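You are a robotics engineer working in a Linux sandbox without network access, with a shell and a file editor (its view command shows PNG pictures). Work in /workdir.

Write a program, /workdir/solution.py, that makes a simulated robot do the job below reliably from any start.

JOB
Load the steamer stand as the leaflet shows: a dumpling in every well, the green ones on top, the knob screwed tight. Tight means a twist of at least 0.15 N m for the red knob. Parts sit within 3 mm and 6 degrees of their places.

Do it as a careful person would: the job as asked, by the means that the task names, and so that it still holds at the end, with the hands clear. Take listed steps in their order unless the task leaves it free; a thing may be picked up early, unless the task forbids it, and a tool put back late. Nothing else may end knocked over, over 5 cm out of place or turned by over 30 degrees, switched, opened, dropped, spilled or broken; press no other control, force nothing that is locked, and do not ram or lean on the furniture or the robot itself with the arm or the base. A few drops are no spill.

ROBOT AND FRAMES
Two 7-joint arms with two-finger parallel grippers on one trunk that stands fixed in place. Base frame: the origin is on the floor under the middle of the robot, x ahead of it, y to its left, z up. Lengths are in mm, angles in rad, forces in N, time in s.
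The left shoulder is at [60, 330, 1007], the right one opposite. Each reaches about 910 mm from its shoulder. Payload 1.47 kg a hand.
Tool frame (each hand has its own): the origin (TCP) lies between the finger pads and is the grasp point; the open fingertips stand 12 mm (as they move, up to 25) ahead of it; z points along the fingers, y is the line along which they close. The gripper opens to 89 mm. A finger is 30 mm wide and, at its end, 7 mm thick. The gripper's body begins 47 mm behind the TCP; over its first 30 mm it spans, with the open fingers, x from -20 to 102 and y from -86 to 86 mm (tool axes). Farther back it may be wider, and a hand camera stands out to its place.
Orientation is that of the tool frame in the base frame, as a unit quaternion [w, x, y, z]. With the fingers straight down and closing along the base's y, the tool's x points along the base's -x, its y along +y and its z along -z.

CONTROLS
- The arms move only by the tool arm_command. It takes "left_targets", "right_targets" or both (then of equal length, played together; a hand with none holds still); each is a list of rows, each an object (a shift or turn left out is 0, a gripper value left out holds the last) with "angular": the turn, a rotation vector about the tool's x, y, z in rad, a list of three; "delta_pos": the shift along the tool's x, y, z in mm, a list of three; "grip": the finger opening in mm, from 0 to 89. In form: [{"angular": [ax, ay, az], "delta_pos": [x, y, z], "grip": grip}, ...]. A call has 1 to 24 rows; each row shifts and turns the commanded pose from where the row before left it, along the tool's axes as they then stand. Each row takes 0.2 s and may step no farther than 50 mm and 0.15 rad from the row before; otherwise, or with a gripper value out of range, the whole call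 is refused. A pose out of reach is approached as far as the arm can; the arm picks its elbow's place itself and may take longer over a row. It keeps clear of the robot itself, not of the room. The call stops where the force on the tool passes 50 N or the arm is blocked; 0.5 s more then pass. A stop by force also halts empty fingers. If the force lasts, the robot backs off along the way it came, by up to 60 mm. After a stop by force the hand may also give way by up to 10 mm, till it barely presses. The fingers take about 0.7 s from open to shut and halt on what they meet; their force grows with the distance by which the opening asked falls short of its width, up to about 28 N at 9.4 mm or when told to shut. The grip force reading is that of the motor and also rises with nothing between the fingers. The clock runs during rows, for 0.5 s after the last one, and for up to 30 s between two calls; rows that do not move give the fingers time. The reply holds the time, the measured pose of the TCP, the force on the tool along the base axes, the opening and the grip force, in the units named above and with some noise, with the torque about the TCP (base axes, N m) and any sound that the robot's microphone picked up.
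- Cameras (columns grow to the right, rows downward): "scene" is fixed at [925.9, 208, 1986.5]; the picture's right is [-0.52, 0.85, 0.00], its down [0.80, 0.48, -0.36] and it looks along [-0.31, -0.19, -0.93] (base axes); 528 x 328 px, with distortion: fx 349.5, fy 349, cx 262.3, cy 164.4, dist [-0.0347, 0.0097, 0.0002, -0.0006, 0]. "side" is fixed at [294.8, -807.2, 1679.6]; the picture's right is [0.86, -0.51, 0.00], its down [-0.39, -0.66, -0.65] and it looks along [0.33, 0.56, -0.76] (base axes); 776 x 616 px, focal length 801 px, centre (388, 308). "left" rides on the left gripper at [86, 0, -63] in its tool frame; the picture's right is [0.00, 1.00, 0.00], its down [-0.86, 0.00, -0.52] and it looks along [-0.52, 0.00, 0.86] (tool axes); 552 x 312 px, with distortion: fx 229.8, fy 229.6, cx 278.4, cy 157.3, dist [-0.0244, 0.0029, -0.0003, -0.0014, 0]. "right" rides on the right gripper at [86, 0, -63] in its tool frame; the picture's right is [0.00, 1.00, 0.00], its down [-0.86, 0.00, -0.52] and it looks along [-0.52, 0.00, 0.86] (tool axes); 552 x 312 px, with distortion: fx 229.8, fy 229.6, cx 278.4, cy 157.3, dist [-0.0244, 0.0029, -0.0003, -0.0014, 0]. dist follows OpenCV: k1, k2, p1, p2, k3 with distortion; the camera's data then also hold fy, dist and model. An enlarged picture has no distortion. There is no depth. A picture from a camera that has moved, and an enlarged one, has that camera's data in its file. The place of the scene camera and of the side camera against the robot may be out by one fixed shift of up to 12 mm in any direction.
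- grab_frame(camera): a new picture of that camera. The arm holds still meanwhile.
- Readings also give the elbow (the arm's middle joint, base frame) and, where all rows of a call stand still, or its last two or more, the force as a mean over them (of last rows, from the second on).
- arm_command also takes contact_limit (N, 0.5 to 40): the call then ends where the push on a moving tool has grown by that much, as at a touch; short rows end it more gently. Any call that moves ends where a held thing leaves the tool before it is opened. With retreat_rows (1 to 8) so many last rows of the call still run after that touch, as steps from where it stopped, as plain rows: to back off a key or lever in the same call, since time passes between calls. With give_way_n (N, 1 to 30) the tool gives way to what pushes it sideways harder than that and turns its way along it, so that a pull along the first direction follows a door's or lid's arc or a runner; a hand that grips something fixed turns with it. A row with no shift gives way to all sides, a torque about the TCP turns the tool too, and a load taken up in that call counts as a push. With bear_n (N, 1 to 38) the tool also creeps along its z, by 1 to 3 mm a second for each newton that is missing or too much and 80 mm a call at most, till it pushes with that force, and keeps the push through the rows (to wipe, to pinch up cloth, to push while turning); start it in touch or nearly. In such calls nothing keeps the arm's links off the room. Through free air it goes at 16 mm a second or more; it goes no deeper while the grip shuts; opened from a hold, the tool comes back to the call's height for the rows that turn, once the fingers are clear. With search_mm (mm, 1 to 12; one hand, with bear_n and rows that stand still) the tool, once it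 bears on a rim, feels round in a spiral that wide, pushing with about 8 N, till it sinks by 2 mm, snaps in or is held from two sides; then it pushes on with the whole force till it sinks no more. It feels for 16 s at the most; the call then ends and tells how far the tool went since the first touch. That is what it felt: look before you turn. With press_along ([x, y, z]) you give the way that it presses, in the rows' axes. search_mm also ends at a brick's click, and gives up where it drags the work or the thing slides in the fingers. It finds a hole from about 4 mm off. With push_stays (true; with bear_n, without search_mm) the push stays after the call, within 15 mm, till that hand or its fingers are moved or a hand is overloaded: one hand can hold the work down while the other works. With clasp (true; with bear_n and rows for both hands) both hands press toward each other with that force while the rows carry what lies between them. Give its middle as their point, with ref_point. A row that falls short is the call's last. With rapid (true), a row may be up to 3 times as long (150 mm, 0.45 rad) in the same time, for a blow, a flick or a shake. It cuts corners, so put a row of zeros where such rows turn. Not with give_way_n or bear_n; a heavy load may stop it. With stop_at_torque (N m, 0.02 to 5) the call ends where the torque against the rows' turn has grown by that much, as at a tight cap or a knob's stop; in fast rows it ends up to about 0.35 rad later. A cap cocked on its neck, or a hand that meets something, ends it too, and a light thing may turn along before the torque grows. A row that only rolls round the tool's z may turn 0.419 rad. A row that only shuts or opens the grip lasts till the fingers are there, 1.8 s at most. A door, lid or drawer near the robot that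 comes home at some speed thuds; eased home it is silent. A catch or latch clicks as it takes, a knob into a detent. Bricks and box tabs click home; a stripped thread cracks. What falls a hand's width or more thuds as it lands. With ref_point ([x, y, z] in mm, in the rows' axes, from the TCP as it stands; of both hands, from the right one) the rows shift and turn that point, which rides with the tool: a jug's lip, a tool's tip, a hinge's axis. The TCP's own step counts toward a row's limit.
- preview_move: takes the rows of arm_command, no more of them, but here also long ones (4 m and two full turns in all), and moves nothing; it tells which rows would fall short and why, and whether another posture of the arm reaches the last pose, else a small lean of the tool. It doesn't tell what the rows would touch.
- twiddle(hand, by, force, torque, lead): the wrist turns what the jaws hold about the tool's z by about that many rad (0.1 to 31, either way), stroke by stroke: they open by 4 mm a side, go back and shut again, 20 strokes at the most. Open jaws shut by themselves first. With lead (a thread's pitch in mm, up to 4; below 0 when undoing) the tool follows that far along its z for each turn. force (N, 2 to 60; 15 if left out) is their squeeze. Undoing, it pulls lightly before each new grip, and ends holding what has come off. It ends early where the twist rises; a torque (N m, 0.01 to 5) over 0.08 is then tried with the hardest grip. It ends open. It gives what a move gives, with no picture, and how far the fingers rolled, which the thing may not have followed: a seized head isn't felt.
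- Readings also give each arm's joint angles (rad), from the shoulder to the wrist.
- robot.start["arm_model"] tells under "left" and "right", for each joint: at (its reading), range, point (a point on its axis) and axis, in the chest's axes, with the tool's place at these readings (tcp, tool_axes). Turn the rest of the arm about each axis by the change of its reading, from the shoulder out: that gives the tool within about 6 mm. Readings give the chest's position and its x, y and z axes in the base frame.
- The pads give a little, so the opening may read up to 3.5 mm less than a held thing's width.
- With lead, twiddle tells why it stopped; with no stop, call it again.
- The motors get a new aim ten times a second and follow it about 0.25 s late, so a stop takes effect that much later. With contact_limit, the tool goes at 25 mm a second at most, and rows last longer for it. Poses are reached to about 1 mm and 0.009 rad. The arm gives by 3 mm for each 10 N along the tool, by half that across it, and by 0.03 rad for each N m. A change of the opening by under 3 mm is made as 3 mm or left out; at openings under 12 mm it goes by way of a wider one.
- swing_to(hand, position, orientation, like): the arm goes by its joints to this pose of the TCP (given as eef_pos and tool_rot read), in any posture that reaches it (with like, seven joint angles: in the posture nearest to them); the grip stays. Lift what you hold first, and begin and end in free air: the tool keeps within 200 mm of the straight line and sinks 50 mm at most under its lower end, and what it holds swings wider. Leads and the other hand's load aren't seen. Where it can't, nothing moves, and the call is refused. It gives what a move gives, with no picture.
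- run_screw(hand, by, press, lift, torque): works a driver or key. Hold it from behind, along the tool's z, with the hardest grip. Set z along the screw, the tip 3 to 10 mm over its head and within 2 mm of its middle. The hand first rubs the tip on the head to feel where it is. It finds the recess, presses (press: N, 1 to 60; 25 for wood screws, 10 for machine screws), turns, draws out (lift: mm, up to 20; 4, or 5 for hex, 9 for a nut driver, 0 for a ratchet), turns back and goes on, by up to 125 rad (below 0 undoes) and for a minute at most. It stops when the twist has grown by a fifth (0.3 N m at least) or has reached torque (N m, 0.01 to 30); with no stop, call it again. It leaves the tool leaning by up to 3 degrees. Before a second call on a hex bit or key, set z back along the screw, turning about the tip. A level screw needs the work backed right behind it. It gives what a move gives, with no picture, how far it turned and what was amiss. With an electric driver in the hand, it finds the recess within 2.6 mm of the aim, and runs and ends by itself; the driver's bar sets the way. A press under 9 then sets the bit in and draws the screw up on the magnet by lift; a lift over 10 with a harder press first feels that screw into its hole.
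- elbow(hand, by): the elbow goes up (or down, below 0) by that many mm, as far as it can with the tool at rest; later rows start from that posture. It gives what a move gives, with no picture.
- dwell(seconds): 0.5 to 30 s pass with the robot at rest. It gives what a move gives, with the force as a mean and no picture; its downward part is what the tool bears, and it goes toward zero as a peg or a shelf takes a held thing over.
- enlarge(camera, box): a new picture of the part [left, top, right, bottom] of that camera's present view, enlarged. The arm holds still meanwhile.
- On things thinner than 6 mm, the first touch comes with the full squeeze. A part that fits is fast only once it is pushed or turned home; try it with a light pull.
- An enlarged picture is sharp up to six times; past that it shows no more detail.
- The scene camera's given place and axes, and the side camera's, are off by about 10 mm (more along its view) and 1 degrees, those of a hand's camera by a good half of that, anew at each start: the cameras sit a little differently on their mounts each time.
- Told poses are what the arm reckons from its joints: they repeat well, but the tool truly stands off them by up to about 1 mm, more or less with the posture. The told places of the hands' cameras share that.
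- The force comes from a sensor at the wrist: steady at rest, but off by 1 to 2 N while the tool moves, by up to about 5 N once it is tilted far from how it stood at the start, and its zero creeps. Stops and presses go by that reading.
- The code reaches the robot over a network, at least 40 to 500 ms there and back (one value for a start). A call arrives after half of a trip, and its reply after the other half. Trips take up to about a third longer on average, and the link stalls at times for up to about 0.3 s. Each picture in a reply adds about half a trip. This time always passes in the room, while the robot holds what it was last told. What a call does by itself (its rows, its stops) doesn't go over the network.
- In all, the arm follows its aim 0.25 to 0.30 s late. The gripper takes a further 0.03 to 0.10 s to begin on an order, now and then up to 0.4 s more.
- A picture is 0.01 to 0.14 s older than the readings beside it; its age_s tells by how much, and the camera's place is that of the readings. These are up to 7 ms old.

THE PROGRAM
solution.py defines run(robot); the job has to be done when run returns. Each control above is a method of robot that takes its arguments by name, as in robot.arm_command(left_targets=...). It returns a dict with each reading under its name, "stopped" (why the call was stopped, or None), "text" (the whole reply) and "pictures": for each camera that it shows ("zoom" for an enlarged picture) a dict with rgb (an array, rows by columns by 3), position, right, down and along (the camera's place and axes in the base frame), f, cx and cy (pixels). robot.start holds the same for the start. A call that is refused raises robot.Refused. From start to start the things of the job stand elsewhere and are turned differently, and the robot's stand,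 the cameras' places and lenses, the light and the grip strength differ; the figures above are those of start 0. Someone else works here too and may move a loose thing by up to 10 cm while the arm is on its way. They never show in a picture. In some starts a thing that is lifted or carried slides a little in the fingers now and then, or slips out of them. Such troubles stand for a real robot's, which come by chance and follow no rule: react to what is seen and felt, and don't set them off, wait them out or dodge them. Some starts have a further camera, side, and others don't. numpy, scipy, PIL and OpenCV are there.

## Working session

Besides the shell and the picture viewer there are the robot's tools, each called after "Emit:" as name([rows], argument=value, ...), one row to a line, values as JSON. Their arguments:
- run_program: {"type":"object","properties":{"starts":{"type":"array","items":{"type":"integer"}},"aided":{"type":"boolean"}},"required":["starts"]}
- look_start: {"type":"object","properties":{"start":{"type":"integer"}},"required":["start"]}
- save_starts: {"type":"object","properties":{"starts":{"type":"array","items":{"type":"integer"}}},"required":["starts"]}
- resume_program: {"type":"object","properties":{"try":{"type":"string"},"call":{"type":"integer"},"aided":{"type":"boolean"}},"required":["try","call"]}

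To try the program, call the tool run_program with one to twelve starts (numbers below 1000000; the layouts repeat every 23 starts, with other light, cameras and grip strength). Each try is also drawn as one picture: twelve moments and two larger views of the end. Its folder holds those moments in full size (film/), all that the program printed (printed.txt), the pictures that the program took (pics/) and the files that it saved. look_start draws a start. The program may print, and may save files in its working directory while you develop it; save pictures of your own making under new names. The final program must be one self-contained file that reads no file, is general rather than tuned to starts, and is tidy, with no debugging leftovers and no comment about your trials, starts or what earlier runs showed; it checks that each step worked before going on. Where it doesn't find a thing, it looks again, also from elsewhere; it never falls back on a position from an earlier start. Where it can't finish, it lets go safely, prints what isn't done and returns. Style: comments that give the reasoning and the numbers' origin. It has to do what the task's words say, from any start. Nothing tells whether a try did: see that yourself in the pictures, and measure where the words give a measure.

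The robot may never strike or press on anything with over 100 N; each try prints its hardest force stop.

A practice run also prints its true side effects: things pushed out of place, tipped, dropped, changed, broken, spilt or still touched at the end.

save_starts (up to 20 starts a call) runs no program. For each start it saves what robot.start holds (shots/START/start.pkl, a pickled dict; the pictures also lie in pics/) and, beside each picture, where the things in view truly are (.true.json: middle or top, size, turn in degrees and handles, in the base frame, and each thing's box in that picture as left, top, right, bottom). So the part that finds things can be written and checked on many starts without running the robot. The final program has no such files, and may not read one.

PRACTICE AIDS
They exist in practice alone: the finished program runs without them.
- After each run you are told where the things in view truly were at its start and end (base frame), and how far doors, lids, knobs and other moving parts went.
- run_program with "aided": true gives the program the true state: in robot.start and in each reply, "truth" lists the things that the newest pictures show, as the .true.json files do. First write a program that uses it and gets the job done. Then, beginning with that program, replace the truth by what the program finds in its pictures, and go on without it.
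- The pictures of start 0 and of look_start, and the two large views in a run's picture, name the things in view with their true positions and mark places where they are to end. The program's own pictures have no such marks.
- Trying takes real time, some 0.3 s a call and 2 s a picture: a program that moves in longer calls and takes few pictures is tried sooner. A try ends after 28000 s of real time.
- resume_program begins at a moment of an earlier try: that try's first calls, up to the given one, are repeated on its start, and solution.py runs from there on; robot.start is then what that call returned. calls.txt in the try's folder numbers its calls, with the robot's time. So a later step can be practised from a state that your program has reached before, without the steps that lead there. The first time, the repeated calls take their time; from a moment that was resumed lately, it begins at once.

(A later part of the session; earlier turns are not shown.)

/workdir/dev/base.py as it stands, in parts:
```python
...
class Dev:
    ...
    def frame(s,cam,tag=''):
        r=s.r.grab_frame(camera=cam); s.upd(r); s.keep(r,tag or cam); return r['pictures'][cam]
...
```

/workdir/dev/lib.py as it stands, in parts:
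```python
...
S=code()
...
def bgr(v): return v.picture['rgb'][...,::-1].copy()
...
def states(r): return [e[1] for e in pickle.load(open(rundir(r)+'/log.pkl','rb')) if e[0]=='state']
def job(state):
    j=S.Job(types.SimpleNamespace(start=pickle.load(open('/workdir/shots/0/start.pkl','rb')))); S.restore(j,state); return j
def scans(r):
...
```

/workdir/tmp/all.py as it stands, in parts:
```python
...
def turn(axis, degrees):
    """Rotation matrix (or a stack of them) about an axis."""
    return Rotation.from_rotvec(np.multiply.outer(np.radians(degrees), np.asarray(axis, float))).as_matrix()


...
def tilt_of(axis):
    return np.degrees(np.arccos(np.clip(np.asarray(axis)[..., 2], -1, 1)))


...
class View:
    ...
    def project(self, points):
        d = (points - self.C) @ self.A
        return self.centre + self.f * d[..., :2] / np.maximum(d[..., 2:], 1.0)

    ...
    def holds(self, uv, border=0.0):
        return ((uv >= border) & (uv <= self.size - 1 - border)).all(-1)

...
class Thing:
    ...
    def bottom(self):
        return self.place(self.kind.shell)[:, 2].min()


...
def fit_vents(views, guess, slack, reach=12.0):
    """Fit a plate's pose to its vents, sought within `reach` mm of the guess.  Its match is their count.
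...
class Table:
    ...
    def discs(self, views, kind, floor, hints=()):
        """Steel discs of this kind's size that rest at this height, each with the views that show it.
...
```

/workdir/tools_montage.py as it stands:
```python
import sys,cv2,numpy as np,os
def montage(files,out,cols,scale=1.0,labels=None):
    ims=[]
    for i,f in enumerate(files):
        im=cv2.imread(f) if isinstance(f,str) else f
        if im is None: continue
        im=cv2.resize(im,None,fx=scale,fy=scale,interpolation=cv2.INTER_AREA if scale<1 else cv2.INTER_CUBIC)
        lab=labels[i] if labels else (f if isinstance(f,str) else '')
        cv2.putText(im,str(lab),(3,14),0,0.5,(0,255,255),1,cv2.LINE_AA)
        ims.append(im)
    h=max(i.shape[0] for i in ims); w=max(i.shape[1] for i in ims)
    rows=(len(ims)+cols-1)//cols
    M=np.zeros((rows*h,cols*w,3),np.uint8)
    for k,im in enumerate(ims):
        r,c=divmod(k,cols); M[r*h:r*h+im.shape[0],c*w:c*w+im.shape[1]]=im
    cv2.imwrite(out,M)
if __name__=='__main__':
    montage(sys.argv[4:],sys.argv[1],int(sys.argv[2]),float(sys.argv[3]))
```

```bash
cd /workdir && sed -n 1,321p src/d_shapes.py | grep -v "^$" | awk '/^def weigh_axes/{skip=1} /^def /{if($0 !~ /weigh_axes/) skip=0} !skip'
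```

```text
# ----------------------------------------------------------------------------------------------
# The parts, and how their outlines are fitted to pictures
# ----------------------------------------------------------------------------------------------
# Colours, as tests on View.tone: a is redness, b blueness and l lightness, all 0 for the board.
def is_wheat(a, b, l):
    return (a > -0.27) & (a < -0.09) & (a + b > -0.10) & (a + b < 0.08) & (l > -0.7)
def is_green(a, b, l):
    return (a < -0.33) & (a + b < -0.40)
def is_brass(a, b, l):
    return (b < -0.42) & (a > -0.22) & (a < 0.45)
def is_black(a, b, l):
    return (l < -0.05) & (b > 0.19) & (a < -0.12) & (a + b > -0.03) | (l < -1.2) & (a + b > -0.2) & (a < 0.3)
def is_red(a, b, l):
    return (a > 0.40) & (b < 0.30 + 0.15 * a)
def is_steel(a, b, l):
    return (a < -0.13) & (b > 0.15) & (a + b > -0.07) & (l > -0.2)
def is_cloth(a, b, l):
    return (a < -0.10) & (a > -0.40) & (a + b < -0.06)
def is_wood(a, b, l):
    return (a > -0.13) & (a < 0.22) & (abs(b) < 0.30)
def lathe(profile, spacing=6.0):
    """Points about this far apart on the surface that a profile sweeps round the z axis."""
    steps = [np.linspace(a, b, math.ceil(math.dist(a, b) / spacing), endpoint=False)
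             for a, b in zip(profile, profile[1:])]
    return np.concatenate([ring(r, max(round(2 * math.pi * r / spacing), 1)) + UP * h
                           for r, h in [*np.concatenate(steps), profile[-1]]])
@dataclass(eq=False)
class Kind:
    """A part of round section.  Each piece is a convex profile of (radius, height) pairs."""
    name: str
    pieces: list
    colour: object = None
    trust: tuple = (0.25, -0.25)       # what a mm of its colour, and of another, counts towards being inside
    def __post_init__(self):
        self.radius, self.height = np.concatenate(self.pieces).max(0)
        self.rings = [np.concatenate([ring(r, 48) + UP * (h - self.height / 2) for r, h in piece])
                      for piece in self.pieces]
        self.shell = np.concatenate([lathe([(0, piece[0][1]), *piece, (0, piece[-1][1])])
                                     for piece in self.pieces]) - UP * self.height / 2
BUN = [[(14, 0), (17.4, 4.7), (18.8, 10.6), (17.7, 17), (14.4, 22.6), (7.9, 27), (0, 29)]]
WHEAT, GREEN = Kind("wheat dumpling", BUN, is_wheat, (0.04, -0.08)), Kind("green dumpling", BUN, is_green)
SHORT = Kind("short spacer", [[(10, 0), (10, 22)]], is_black, (0.15, 0.0))      # their sides mirror the board
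LONG = Kind("long spacer", [[(10, 0), (10, 38)]], is_brass, (0.15, 0.0))
KNOB = Kind("knob", [[(10.4, 0), (10.4, 17)], [(15.7, 17), (15.7, 28.5), (14.4, 30)]], is_red)
PLATE = Kind("plate", [[(73, 17)]], is_steel)      # the rim alone: the wall below it mirrors the table
FOOT = Kind("stand", [[(63.5, 5), (0, 12)]], is_steel)
ROD = Kind("rod", [[(4, 0), (4, 10.7), (2.8, 12)]])                    # its threaded end
DUMPLINGS, SPACERS = (WHEAT, GREEN), (SHORT, LONG)
WELLS = ring(43, 4) + UP * (4 - PLATE.height / 2)                      # their floors, from a plate's centre
VENTS = np.array([well + ring(8, 6, bearing(well)) for well in WELLS])  # six dark holes in each
PLATE.shell = np.concatenate([lathe([(71, 0), (73.5, 17), (70, 17), (69, 5)]), lathe([(11, HUB), (6, HUB)]),
                              *(well + UP * PLATE.height / 2 + ring(21, 22) + UP * 4 for well in WELLS)])
PLATE.shell -= UP * PLATE.height / 2
FOOT.shell = np.concatenate([lathe([(64, 5), (10, 12)], 8), lathe([(4.2, 12), (4.2, 169)], 5)]) - UP * FOOT.height / 2
@dataclass(eq=False)
class Thing:
    kind: Kind
    centre: np.ndarray         # half way up its axis
    frame: np.ndarray          # z is its axis
    match: float = 0.0         # the share of its outline that the pictures bore out
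    sure: bool = False         # whether it has been seen how it lies
    misses: int = 0            # how often the hand has failed to take it
    moves: int = 0             # how often it has been set aside
    @property
    def axis(self):
        return self.frame[:, 2]
    def place(self, points):
        return self.centre + points @ self.frame.T
    def carried(self, p, R):
        """Where it is in the base frame, if it is given in a frame of this pose."""
        return replace(self, centre=p + R @ self.centre, frame=R @ self.frame)
    def shifted(self, shift):
        return replace(self, centre=self.centre + shift)
    def seen_from(self, p, R):
        return self.carried(-R.T @ p, R.T)
    def moved(self, x, match=0.0):
        """Shifted by x[:3] and turned by the rotation vector x[3:]."""
        frame = Rotation.from_rotvec(x[3:]).as_matrix() @ self.frame
        return replace(self, centre=self.centre + x[:3], frame=frame, match=match)
    def bottom(self):
        return self.place(self.kind.shell)[:, 2].min()
def standing(kind, point, floor, yaw=0.0):
    return Thing(kind, np.r_[point[:2], floor + kind.height / 2], turn(UP, yaw))
def best_match(fits):
    return max(fits, key=lambda fit: fit.match)
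def outline(view, thing, count=72):
    """Visible points on a thing's silhouette: in space, in the picture, and their outward normals."""
    hulls, rows = [], []
    for rings in thing.kind.rings:
        points = thing.place(rings)
        uv = view.project(points)
        order = cv2.convexHull(uv.astype(np.float32), returnPoints=False)[:, 0]
        hulls.append(np.c_[points, uv][np.r_[order, order[0]]])
    loops = list(hulls)
    facing = unit(view.C - thing.centre) @ thing.axis
    if thing.kind in (SHORT, LONG, ROD) and abs(facing) > 0.65:      # a flat end's rim stands out all round
        end = slice(-48, None) if facing > 0 else slice(0, 48)
        order = cv2.convexHull(uv[end].astype(np.float32), returnPoints=False)[:, 0]
        loops.append(np.c_[points, uv][end][np.r_[order, order[0]]])
    for hull in loops:
        steps = np.diff(hull, axis=0)
        along = np.r_[0, np.cumsum(np.hypot(steps[:, 3], steps[:, 4]) + 1e-6)]
        t = (np.arange(count) + 0.5) / count * along[-1]
        i = np.searchsorted(along, t) - 1
        row = np.c_[hull[i] + steps[i] * ((t - along[i]) / np.diff(along)[i])[:, None],
                    unit(steps[i][:, [4, 3]] * [1, -1])]
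        for other in hulls if len(hulls) > 1 else []:
            if other is not hull:
                contour = other[:, 3:].astype(np.float32)
                row = row[[cv2.pointPolygonTest(contour, tuple(uv), True) < -1 for uv in row[:, 3:5]]]
        rows.append(row)
    rows = np.concatenate(rows)
    rows = rows[view.shows(rows[:, 3:5])]
    return rows[:, :3], rows[:, 3:5], rows[:, 5:]
def seek_edges(view, kind, uv, normal, scale, reach):
    """Along each normal, the likeliest edge within `reach` mm: its offset in mm and its strength, 0..1."""
    t = np.arange(-math.ceil(reach * scale) - 3, math.ceil(reach * scale) + 3.1, 0.5)
    lines = uv[:, None] + t[:, None] * normal[:, None]
    aside = normal[:, None, ::-1] * [1, -1]
    tone = sum(sample(view.tone, lines + k * aside) for k in (-1, 0, 1)) / 3
    step = np.linalg.norm((tone[:, 4:] - tone[:, :-4]) * TONE_WEIGHTS, axis=-1)
    strength, t = step / (step + 0.15), t[2:-2]
    score = strength - 0.1 * abs(t) / (reach * scale) - 9 * (abs(t) > reach * scale)
    if kind.colour:
        inside = kind.colour(*np.moveaxis(tone[:, 2:-2], -1, 0))
        score += np.cumsum(np.where(inside, *kind.trust), 1) * 0.5 / scale
    if kind is WHEAT:      # it is as pale as flour and cloth, but smooth: its edge is the first from inside
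        score[:, 7:] -= np.maximum.accumulate(strength, 1)[:, :-7]
    best = score.argmax(1)
    near = abs(np.arange(len(t)) - best[:, None]) <= 4
    # Halfway up a step is found in plain intensities; logarithms would pull it towards the dark side.
    plain = sample(view.rgb, lines)
    rise = np.linalg.norm(plain[:, 3:-1] - plain[:, 1:-3], axis=-1)
    return peak_place(rise * near, t, 4) / scale, (strength * near).max(1)
def fit_outline(views, guess, slack, reaches=(6, 4, 2, 1.2), tolerance=0.6, axes=np.eye(3)):
    """Move and tilt a thing until its silhouettes lie on the pictures' edges.
    `slack` says how far it may plausibly be from the guess: mm along the three axes, then degrees of tilt."""
    thing = replace(guess, match=0.0)
    firmness = np.eye(6) / math.radians(slack[3]) ** 2
    firmness[:3, :3] = axes / np.square(slack[:3]) @ axes.T
    for reach in reaches:
        rows, offsets, weights = [], [], []
        for view in views:
            points, uv, normal = outline(view, thing)
            if len(uv) >= 12:
                scale = float(view.scale(thing.centre))
                offset, strength = seek_edges(view, thing.kind, uv, normal, scale, reach)
                out = np.c_[normal, -((uv - view.centre) * normal).sum(1) / view.f] @ view.A.T
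                out *= (view.scale(points) / scale)[:, None]
                rows.append(np.c_[out, np.cross(points - thing.centre, out)])
                offsets.append(offset)
                weights.append(np.clip((strength - 0.2) / 0.2, 0, 1))
        if not rows:
            return thing
        rows, offsets, weights = map(np.concatenate, (rows, offsets, weights))
        strayed = np.r_[thing.centre - guess.centre, np.cross(guess.axis, thing.axis)]
        x = np.zeros(6)
        for spread in np.maximum(reach * np.array([1, 0.5, 0.3, 0.2, 0.2]), 0.3):
            w = weights / (1 + ((offsets - rows @ x) / spread) ** 2) ** 2       # edge points err by about 1 mm
            x = np.linalg.solve(rows.T @ (w[:, None] * rows) + firmness + np.diag([0, 0, 0, 3, 3, 3]),
                                rows.T @ (w * offsets) - firmness @ strayed)
        thing = thing.moved(x, (weights / (1 + ((offsets - rows @ x) / tolerance) ** 4)).mean())
    return thing
def best_loop(scores):
    """One column in each row of a table that closes on itself, so that scores are high and jumps small."""
    jumps, total, steps = np.arange(-6, 7), 0 * scores[0], []
    for row in np.vstack([scores] * 3):       # three laps, so that the middle one joins up
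        options = np.array([np.roll(total, jump) - 0.012 * jump ** 2 for jump in jumps])
        steps.append(jumps[options.argmax(0)])
        total = options.max(0) + row
    path = [total.argmax()]
    for step in steps[:0:-1]:
        path.append((path[-1] - step[path[-1]]) % len(total))
    return np.array(path[::-1][len(scores):2 * len(scores)])
def tangent_planes(view, centre):
    """Trace a dumpling within 5 mm of `centre`.  Returns the normals of planes that touch it and pass
    through the camera, and how far they lie from `centre`."""
    sight, radii = unit(centre - view.C), np.arange(10, 25, 0.1)
    rays = ring(1, 120) @ swing(sight).T
    points = centre + radii[:, None] * rays[:, None]
    tone = np.mean([sample(view.tone, view.project(points + aside * np.cross(sight, rays)[:, None]))
                    for aside in np.linspace(-0.4, 0.4, 5)], 0)
    step = np.linalg.norm((np.roll(tone, 2, 1) - np.roll(tone, -2, 1)) * TONE_WEIGHTS, axis=-1)
    shown = view.shows(view.project(points))
    strength = step / (step + 0.1) * shown * (abs(radii - 17.5) < 7.2)
    # Its inside is smooth, so an edge counts less if another lies between it and the middle.
    inner = np.maximum.accumulate(strength * (radii > 12), 1)
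    path = best_loop(strength - 0.5 * np.pad(inner, ((0, 0), (8, 0)))[:, :-8])
    seen = ndimage.minimum_filter1d(shown[np.arange(len(rays)), path], 5, mode="wrap")
    extent = (rays[seen] @ rays[seen].T * radii[path[seen]]).max(1, initial=0)
    normals = unit(rays[seen] - np.outer(extent / np.linalg.norm(centre - view.C), sight))
    return normals, normals @ (view.C - centre)
def fit_part(view, guess, slack):
    """A small part's place from one close view, its height and the way it lies being known."""
    fit = fit_outline([view], guess, (slack, slack, 0.3, 0.3))
    if guess.kind in DUMPLINGS:        # round shapes are traced more truly than they are fitted, unless partly hidden
        (match,), (centre,) = weigh_axes(view, fit.centre, fit.axis[None])
        if match > min(fit.match, 0.65):
            fit = replace(fit, centre=view.at_height(view.project(centre), guess.centre[2]), match=match)
    # A spacer mirrors what is round it, so its outline alone may have to do.
    borne_out = coloured_share([view], fit) > 0.3 or fit.kind in SPACERS and fit.match > 0.6
    return fit if borne_out else replace(fit, match=0.0)
def coloured_share(views, thing):
    """How much of the thing's inside has its kind's colour."""
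    shares = []
    for view in views:
        uv = outline(view, thing)[1]
        middle = view.project(thing.centre)
        uv = np.concatenate([middle + k * (uv - middle) for k in (0.6, 0.7, 0.8)])
        uv = uv[view.shows(uv)]
        smooth = sample(view.contrast, uv) < 0.08 + 0.08 / view.scale(thing.centre)
        shares.append(thing.kind.colour(*sample(view.tone, uv).T) & (smooth | (thing.kind is not WHEAT)))
    return np.concatenate(shares + [[False]]).mean()
def dark_spots(view, scale):
    """Centres of the spots that are of a vent's size (2.4 mm) and darker than all round them."""
    grey = view.rgb.mean(2)
    around = cv2.morphologyEx(grey, cv2.MORPH_CLOSE, disc(2.5 * scale))
    dark = 1 - grey / (around + 1)
    count, labels, stats, _ = cv2.connectedComponentsWithStats((dark > 0.2).astype(np.uint8))
    size, area = stats[:, 2:4].max(1) / scale, stats[:, 4] / scale ** 2
    keep = np.nonzero((area > 0.5) & (size < 5) & (np.arange(count) > 0))[0]
    return np.reshape(ndimage.center_of_mass(dark - 0.15, labels, keep), (-1, 2))[:, ::-1]
def fit_vents(views, guess, slack, reach=12.0):
    """Fit a plate's pose to its vents, sought within `reach` mm of the guess.  Its match is their count.
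    `slack`: mm along x, y and z, degrees of tilt and of yaw."""
    pairs = []
    for view in views:
        spots = dark_spots(view, float(view.scale(guess.centre)))
        for vents in VENTS if len(spots) >= 4 else []:
            uv, scale = view.project(guess.place(vents)), view.scale(guess.place(vents[0]))
            shifts = (spots[:, None] - uv).reshape(-1, 2)
            shifts = shifts[np.linalg.norm(shifts, axis=1) < reach * scale]
            if len(shifts):
                miss, nearest = cKDTree(spots).query(uv + shifts[:, None])
                best = np.minimum(miss, 2 * scale).sum(1).argmin()
                hit = miss[best] < 2 * scale
                if hit.sum() >= 4:          # a hexagon that is off by one side shares two corners only
                    pairs.append((view, vents[hit], spots[nearest[best, hit]], scale))
    if not pairs:
        return replace(guess, match=0)
    firmness = 1 / np.r_[slack[:3], np.radians([slack[3], slack[3], slack[4]])]
    errors = lambda x: np.concatenate([(v.project(guess.moved(x).place(P)) - uv) / s for v, P, uv, s in pairs])
    x = least_squares(lambda x: np.r_[errors(x).ravel(), 0.3 * firmness * x], np.zeros(6), loss="soft_l1",
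                      f_scale=0.3, x_scale=[1, 1, 1, 0.02, 0.02, 0.02]).x
    return guess.moved(x, (np.linalg.norm(errors(x), axis=1) < 1.2).sum())
def disc(radius):
    return cv2.getStructuringElement(cv2.MORPH_ELLIPSE, (2 * max(round(radius), 1) + 1,) * 2)
```

```bash
cd /workdir && cat > dev/n10.py <<'EOF'
from lib import *
(Z,W),=scans('058_start224')
c=np.array([588,117,803.])
near=[v for v in Z if v.holds(v.project(c),-30)]
print(len(Z),[v.n for v in near],[v.C for v in near])
montage([bgr(v) for v in near],'tmp/m1.png',2,1,[str(v.n) for v in near])
EOF
python3 dev/n10.py
```

```text
20 [9, 10, 11, 23, 24] [array([ 621.42,  241.11, 1109.26]), array([ 622.52,   41.22, 1109.06]), array([ 476.43,  140.6 , 1109.16]), array([ 622.04,   41.35, 1108.77]), array([ 476.24,  -58.93, 1108.88])]
```

View /workdir/tmp/m1.png

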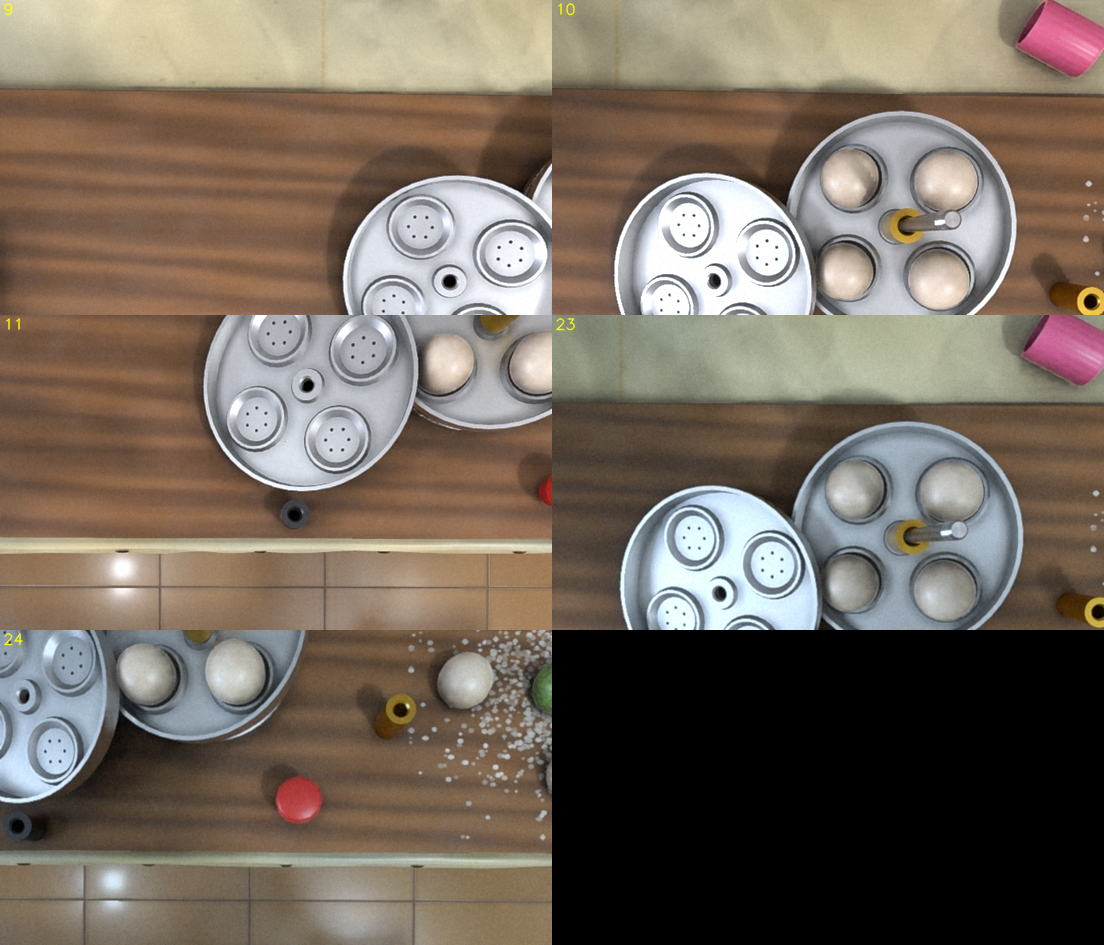

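```bash
cd /workdir && cat > dev/n11.py <<'EOF'
from lib import *
import time
from dataclasses import replace
(Z,W),=scans('058_start224')
j=job(states('058_start224')[2])
for lift in 0,25,50:
  t=time.time()
  for rim,near in j.table.discs(Z,S.PLATE,S.BOARD_Z+lift):
    print(lift,'rim',rim.centre,round(rim.match,2),len(near))
    for yaw in range(0,90,15):
        f=S.fit_vents(near,replace(rim,frame=rim.frame@S.turn(S.UP,yaw)),(10,10,4,6,20)); o=[f.match]
        for _ in range(2):
            f=S.fit_vents(near,f,(10,10,20,20,20)); o.append(f.match)
        print('    ',yaw,o,f.centre,round(S.tilt_of(f.axis),1),round(f.bottom(),1))
  print(time.time()-t)
EOF
python3 dev/n11.py
```

```text
0 rim [595.69 510.44 777.41] 0.99 4
     0 [0, 0, 0] [595.69 510.44 777.41] 0.7 768.1
     15 [np.int64(78), np.int64(78), np.int64(78)] [595.72 510.48 777.16] 0.1 768.5
     30 [0, 0, 0] [595.69 510.44 777.41] 0.7 768.1
     45 [0, 0, 0] [595.69 510.44 777.41] 0.7 768.1
     60 [0, 0, 0] [595.69 510.44 777.41] 0.7 768.1
     75 [0, 0, 0] [595.69 510.44 777.41] 0.7 768.1
0 rim [593.06 113.5  777.57] 0.62 6
     0 [0, 0, 0] [593.06 113.5  777.57] 3.5 764.7
     15 [0, 0, 0] [593.06 113.5  777.57] 3.5 764.7
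     30 [np.int64(63), np.int64(82), np.int64(82)] [590.5  114.04 798.05] 17.2 769.0
     45 [0, 0, 0] [593.06 113.5  777.57] 3.5 764.7
     60 [0, 0, 0] [593.06 113.5  777.57] 3.5 764.7
     75 [0, 0, 0] [593.06 113.5  777.57] 3.5 764.7
0 rim [637.51  -7.64 777.52] 0.4 5
     0 [0, 0, 0] [637.51  -7.64 777.52] 6.4 761.1
     15 [0, 0, 0] [637.51  -7.64 777.52] 6.4 761.1
     30 [0, 0, 0] [637.51  -7.64 777.52] 6.4 761.1
     45 [0, 0, 0] [637.51  -7.64 777.52] 6.4 761.1
     60 [0, 0, 0] [637.51  -7.64 777.52] 6.4 761.1
     75 [0, 0, 0] [637.51  -7.64 777.52] 6.4 761.1
0 rim [ 898.76 -174.36  777.51] 0.38 2
     0 [0, 0, 0] [ 898.76 -174.36  777.51] 1.6 767.0
     15 [0, 0, 0] [ 898.76 -174.36  777.51] 1.6 767.0
     30 [0, 0, 0] [ 898.76 -174.36  777.51] 1.6 767.0
     45 [0, 0, 0] [ 898.76 -174.36  777.51] 1.6 767.0
     60 [0, 0, 0] [ 898.76 -174.36  777.51] 1.6 767.0
     75 [0, 0, 0] [ 898.76 -174.36  777.51] 1.6 767.0
0 rim [ 599.61 -297.66  777.44] 0.32 4
     0 [np.int64(3), np.int64(4), np.int64(0)] [ 601.44 -304.5   779.76] 29.3 737.7
     15 [0, 0, 0] [ 599.61 -297.66  777.44] 7.2 760.1
     30 [0, 0, 0] [ 599.61 -297.66  777.44] 7.2 760.1
     45 [0, 0, 0] [ 599.61 -297.66  777.44] 7.2 760.1
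     60 [0, 0, 0] [ 599.61 -297.66  777.44] 7.2 760.1
     75 [np.int64(3), np.int64(3), np.int64(3)] [ 608.27 -296.05  777.43] 12.8 753.4
0 rim [ 849.55 -469.82  777.49] 0.28 2
     0 [0, 0, 0] [ 849.55 -469.82  777.49] 1.1 767.6
     15 [0, 0, 0] [ 849.55 -469.82  777.49] 1.1 767.6
     30 [0, 0, 0] [ 849.55 -469.82  777.49] 1.1 767.6
     45 [np.int64(3), np.int64(4), np.int64(4)] [ 851.75 -466.39  776.33] 19.0 745.2
     60 [np.int64(4), np.int64(4), 0] [ 852.88 -478.88  800.64] 20.7 767.6
     75 [0, 0, 0] [ 849.55 -469.82  777.49] 1.1 767.6
0 rim [ 850.82 -383.21  777.53] 0.25 2
     0 [0, 0, 0] [ 850.82 -383.21  777.53] 1.4 767.3
     15 [0, 0, 0] [ 850.82 -383.21  777.53] 1.4 767.3
     30 [0, 0, 0] [ 850.82 -383.21  777.53] 1.4 767.3
     45 [0, 0, 0] [ 850.82 -383.21  777.53] 1.4 767.3
     60 [0, 0, 0] [ 850.82 -383.21  777.53] 1.4 767.3
     75 [np.int64(4), np.int64(4), np.int64(4)] [ 845.88 -372.48  765.66] 21.4 731.8
0 rim [ 848.71 -576.07  777.51] 0.21 1
     0 [0, 0, 0] [ 848.71 -576.07  777.51] 0.7 768.2
     15 [0, 0, 0] [ 848.71 -576.07  777.51] 0.7 768.2
     30 [0, 0, 0] [ 848.71 -576.07  777.51] 0.7 768.2
     45 [0, 0, 0] [ 848.71 -576.07  777.51] 0.7 768.2
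     60 [np.int64(4), np.int64(4), np.int64(4)] [ 852.32 -576.24  761.99] 18.9 731.0
     75 [0, 0, 0] [ 848.71 -576.07  777.51] 0.7 768.2
0 rim [882.76  82.81 777.5 ] 0.2 2
     0 [0, 0, 0] [882.76  82.81 777.5 ] 0.3 768.6
     15 [0, 0, 0] [882.76  82.81 777.5 ] 0.3 768.6
     30 [0, 0, 0] [882.76  82.81 777.5 ] 0.3 768.6
     45 [0, 0, 0] [882.76  82.81 777.5 ] 0.3 768.6
     60 [0, 0, 0] [882.76  82.81 777.5 ] 0.3 768.6
     75 [0, 0, 0] [882.76  82.81 777.5 ] 0.3 768.6
0 rim [865.2  225.25 777.5 ] 0.17 2
     0 [0, 0, 0] [865.2  225.25 777.5 ] 0.1 768.9
     15 [0, 0, 0] [865.2  225.25 777.5 ] 0.1 768.9
     30 [0, 0, 0] [865.2  225.25 777.5 ] 0.1 768.9
     45 [0, 0, 0] [865.2  225.25 777.5 ] 0.1 768.9
     60 [0, 0, 0] [865.2  225.25 777.5 ] 0.1 768.9
     75 [0, 0, 0] [865.2  225.25 777.5 ] 0.1 768.9
0 rim [858.31 149.5  777.5 ] 0.15 3
     0 [0, 0, 0] [858.31 149.5  777.5 ] 0.7 768.2
     15 [0, 0, 0] [858.31 149.5  777.5 ] 0.7 768.2
     30 [0, 0, 0] [858.31 149.5  777.5 ] 0.7 768.2
     45 [0, 0, 0] [858.31 149.5  777.5 ] 0.7 768.2
     60 [0, 0, 0] [858.31 149.5  777.5 ] 0.7 768.2
     75 [0, 0, 0] [858.31 149.5  777.5 ] 0.7 768.2
6.262495756149292
25 rim [589.12 113.33 802.48] 0.56 5
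     0 [0, 0, 0] [589.12 113.33 802.48] 8.4 783.7
     15 [0, 0, 0] [589.12 113.33 802.48] 8.4 783.7
     30 [np.int64(76), np.int64(76), np.int64(76)] [590.54 114.05 798.03] 17.2 769.0
     45 [0, 0, 0] [589.12 113.33 802.48] 8.4 783.7
     60 [0, 0, 0] [589.12 113.33 802.48] 8.4 783.7
     75 [0, 0, 0] [589.12 113.33 802.48] 8.4 783.7
25 rim [632.23  -7.82 802.49] 0.53 5
     0 [0, 0, 0] [632.23  -7.82 802.49] 9.5 782.4
     15 [0, 0, 0] [632.23  -7.82 802.49] 9.5 782.4
     30 [0, 0, 0] [632.23  -7.82 802.49] 9.5 782.4
     45 [0, 0, 0] [632.23  -7.82 802.49] 9.5 782.4
     60 [0, 0, 0] [632.23  -7.82 802.49] 9.5 782.4
     75 [0, 0, 0] [632.23  -7.82 802.49] 9.5 782.4
25 rim [ 894.23 -166.88  802.48] 0.43 2
     0 [0, 0, 0] [ 894.23 -166.88  802.48] 0.4 793.5
     15 [0, 0, 0] [ 894.23 -166.88  802.48] 0.4 793.5
     30 [0, 0, 0] [ 894.23 -166.88  802.48] 0.4 793.5
     45 [0, 0, 0] [ 894.23 -166.88  802.48] 0.4 793.5
     60 [0, 0, 0] [ 894.23 -166.88  802.48] 0.4 793.5
     75 [0, 0, 0] [ 894.23 -166.88  802.48] 0.4 793.5
25 rim [ 861.9 -374.   802.5] 0.4 2
     0 [0, 0, 0] [ 861.9 -374.   802.5] 1.3 792.4
     15 [0, 0, 0] [ 861.9 -374.   802.5] 1.3 792.4
     30 [0, 0, 0] [ 861.9 -374.   802.5] 1.3 792.4
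     45 [0, 0, 0] [ 861.9 -374.   802.5] 1.3 792.4
     60 [0, 0, 0] [ 861.9 -374.   802.5] 1.3 792.4
     75 [0, 0, 0] [ 861.9 -374.   802.5] 1.3 792.4
25 rim [590.7  513.93 802.45] 0.35 4
     0 [np.int64(4), np.int64(48), np.int64(78)] [595.72 510.48 777.16] 0.1 768.5
     15 [np.int64(47), np.int64(78), np.int64(78)] [595.72 510.48 777.16] 0.1 768.5
     30 [0, 0, 0] [590.7  513.93 802.45] 9.5 782.3
     45 [0, 0, 0] [590.7  513.93 802.45] 9.5 782.3
     60 [0, 0, 0] [590.7  513.93 802.45] 9.5 782.3
     75 [0, 0, 0] [590.7  513.93 802.45] 9.5 782.3
25 rim [ 590.88 -296.72  802.51] 0.31 4
     0 [0, 0, 0] [ 590.88 -296.72  802.51] 8.5 783.6
     15 [0, 0, 0] [ 590.88 -296.72  802.51] 8.5 783.6
     30 [0, 0, 0] [ 590.88 -296.72  802.51] 8.5 783.6
     45 [np.int64(4), np.int64(4), np.int64(4)] [ 589.66 -294.14  808.25] 3.3 795.7
     60 [0, 0, 0] [ 590.88 -296.72  802.51] 8.5 783.6
     75 [0, 0, 0] [ 590.88 -296.72  802.51] 8.5 783.6
25 rim [ 848.56 -464.23  802.48] 0.27 2
     0 [0, 0, 0] [ 848.56 -464.23  802.48] 1.1 792.6
     15 [0, 0, 0] [ 848.56 -464.23  802.48] 1.1 792.6
     30 [0, 0, 0] [ 848.56 -464.23  802.48] 1.1 792.6
     45 [0, 0, 0] [ 848.56 -464.23  802.48] 1.1 792.6
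     60 [0, 0, 0] [ 848.56 -464.23  802.48] 1.1 792.6
     75 [0, 0, 0] [ 848.56 -464.23  802.48] 1.1 792.6
25 rim [ 847.77 -564.58  802.51] 0.22 1
     0 [0, 0, 0] [ 847.77 -564.58  802.51] 0.4 793.6
     15 [0, 0, 0] [ 847.77 -564.58  802.51] 0.4 793.6
     30 [0, 0, 0] [ 847.77 -564.58  802.51] 0.4 793.6
     45 [0, 0, 0] [ 847.77 -564.58  802.51] 0.4 793.6
     60 [0, 0, 0] [ 847.77 -564.58  802.51] 0.4 793.6
     75 [0, 0, 0] [ 847.77 -564.58  802.51] 0.4 793.6
25 rim [873.47 242.36 802.51] 0.19 2
     0 [0, 0, 0] [873.47 242.36 802.51] 0.1 793.9
     15 [0, 0, 0] [873.47 242.36 802.51] 0.1 793.9
     30 [0, 0, 0] [873.47 242.36 802.51] 0.1 793.9
     45 [0, 0, 0] [873.47 242.36 802.51] 0.1 793.9
     60 [0, 0, 0] [873.47 242.36 802.51] 0.1 793.9
     75 [0, 0, 0] [873.47 242.36 802.51] 0.1 793.9
25 rim [876.1   93.73 802.5 ] 0.19 2
     0 [0, 0, 0] [876.1   93.73 802.5 ] 0.1 793.8
     15 [0, 0, 0] [876.1   93.73 802.5 ] 0.1 793.8
     30 [0, 0, 0] [876.1   93.73 802.5 ] 0.1 793.8
     45 [0, 0, 0] [876.1   93.73 802.5 ] 0.1 793.8
     60 [0, 0, 0] [876.1   93.73 802.5 ] 0.1 793.8
     75 [0, 0, 0] [876.1   93.73 802.5 ] 0.1 793.8
25 rim [854.72 162.83 802.5 ] 0.19 2
     0 [0, 0, 0] [854.72 162.83 802.5 ] 0.1 793.9
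     15 [0, 0, 0] [854.72 162.83 802.5 ] 0.1 793.9
     30 [0, 0, 0] [854.72 162.83 802.5 ] 0.1 793.9
     45 [0, 0, 0] [854.72 162.83 802.5 ] 0.1 793.9
     60 [0, 0, 0] [854.72 162.83 802.5 ] 0.1 793.9
     75 [0, 0, 0] [854.72 162.83 802.5 ] 0.1 793.9
6.243425369262695
50 rim [626.05  -4.67 827.51] 0.57 5
     0 [0, 0, 0] [626.05  -4.67 827.51] 3.3 814.9
     15 [0, 0, 0] [626.05  -4.67 827.51] 3.3 814.9
     30 [0, 0, 0] [626.05  -4.67 827.51] 3.3 814.9
     45 [0, 0, 0] [626.05  -4.67 827.51] 3.3 814.9
     60 [0, 0, 0] [626.05  -4.67 827.51] 3.3 814.9
     75 [0, 0, 0] [626.05  -4.67 827.51] 3.3 814.9
50 rim [ 889.4  -167.09  827.51] 0.53 2
     0 [0, 0, 0] [ 889.4  -167.09  827.51] 0.7 818.2
     15 [0, 0, 0] [ 889.4  -167.09  827.51] 0.7 818.2
     30 [0, 0, 0] [ 889.4  -167.09  827.51] 0.7 818.2
     45 [0, 0, 0] [ 889.4  -167.09  827.51] 0.7 818.2
     60 [0, 0, 0] [ 889.4  -167.09  827.51] 0.7 818.2
     75 [0, 0, 0] [ 889.4  -167.09  827.51] 0.7 818.2
50 rim [ 846.57 -389.4   827.5 ] 0.41 2
     0 [0, 0, 0] [ 846.57 -389.4   827.5 ] 0.6 818.2
     15 [0, 0, 0] [ 846.57 -389.4   827.5 ] 0.6 818.2
     30 [0, 0, 0] [ 846.57 -389.4   827.5 ] 0.6 818.2
     45 [0, 0, 0] [ 846.57 -389.4   827.5 ] 0.6 818.2
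     60 [0, 0, 0] [ 846.57 -389.4   827.5 ] 0.6 818.2
     75 [0, 0, 0] [ 846.57 -389.4   827.5 ] 0.6 818.2
50 rim [585.27 104.78 827.53] 0.4 5
     0 [0, 0, 0] [585.27 104.78 827.53] 4.1 813.9
     15 [0, 0, 0] [585.27 104.78 827.53] 4.1 813.9
     30 [np.int64(42), np.int64(76), np.int64(76)] [590.54 114.05 798.03] 17.2 769.0
     45 [0, 0, 0] [585.27 104.78 827.53] 4.1 813.9
     60 [0, 0, 0] [585.27 104.78 827.53] 4.1 813.9
     75 [0, 0, 0] [585.27 104.78 827.53] 4.1 813.9
50 rim [ 845.54 -511.45  827.5 ] 0.36 1
     0 [0, 0, 0] [ 845.54 -511.45  827.5 ] 0.3 818.6
     15 [0, 0, 0] [ 845.54 -511.45  827.5 ] 0.3 818.6
     30 [0, 0, 0] [ 845.54 -511.45  827.5 ] 0.3 818.6
     45 [0, 0, 0] [ 845.54 -511.45  827.5 ] 0.3 818.6
     60 [0, 0, 0] [ 845.54 -511.45  827.5 ] 0.3 818.6
     75 [np.int64(4), np.int64(4), np.int64(4)] [ 847.05 -502.49  843.09] 12.8 819.1
50 rim [ 585.3  -297.88  827.5 ] 0.33 4
     0 [0, 0, 0] [ 585.3  -297.88  827.5 ] 7.2 810.1
     15 [np.int64(3), np.int64(6), np.int64(6)] [ 588.67 -304.61  828.5 ] 11.8 805.7
     30 [np.int64(3), np.int64(0), np.int64(3)] [ 602.67 -294.04  801.56] 52.2 740.3
     45 [np.int64(1), 0, 0] [ 588.6  -298.66  811.44] 13.2 787.0
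     60 [np.int64(6), np.int64(5), np.int64(6)] [ 593.28 -290.82  852.56] 31.6 808.2
     75 [np.int64(3), np.int64(1), np.int64(4)] [ 579.24 -308.    851.16] 38.5 800.3
50 rim [587.33 506.51 827.5 ] 0.29 4
     0 [0, 0, 0] [587.33 506.51 827.5 ] 0.3 818.7
     15 [0, 0, 0] [587.33 506.51 827.5 ] 0.3 818.7
     30 [0, 0, 0] [587.33 506.51 827.5 ] 0.3 818.7
     45 [0, 0, 0] [587.33 506.51 827.5 ] 0.3 818.7
     60 [0, 0, 0] [587.33 506.51 827.5 ] 0.3 818.7
     75 [0, 0, 0] [587.33 506.51 827.5 ] 0.3 818.7
50 rim [854.81 188.01 827.5 ] 0.22 2
     0 [0, 0, 0] [854.81 188.01 827.5 ] 0.1 818.9
     15 [0, 0, 0] [854.81 188.01 827.5 ] 0.1 818.9
     30 [0, 0, 0] [854.81 188.01 827.5 ] 0.1 818.9
     45 [0, 0, 0] [854.81 188.01 827.5 ] 0.1 818.9
     60 [0, 0, 0] [854.81 188.01 827.5 ] 0.1 818.9
     75 [0, 0, 0] [854.81 188.01 827.5 ] 0.1 818.9
50 rim [873.9   95.78 827.51] 0.21 2
     0 [0, 0, 0] [873.9   95.78 827.51] 0.5 818.4
     15 [0, 0, 0] [873.9   95.78 827.51] 0.5 818.4
     30 [0, 0, 0] [873.9   95.78 827.51] 0.5 818.4
     45 [0, 0, 0] [873.9   95.78 827.51] 0.5 818.4
     60 [0, 0, 0] [873.9   95.78 827.51] 0.5 818.4
     75 [0, 0, 0] [873.9   95.78 827.51] 0.5 818.4
5.260964393615723
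```

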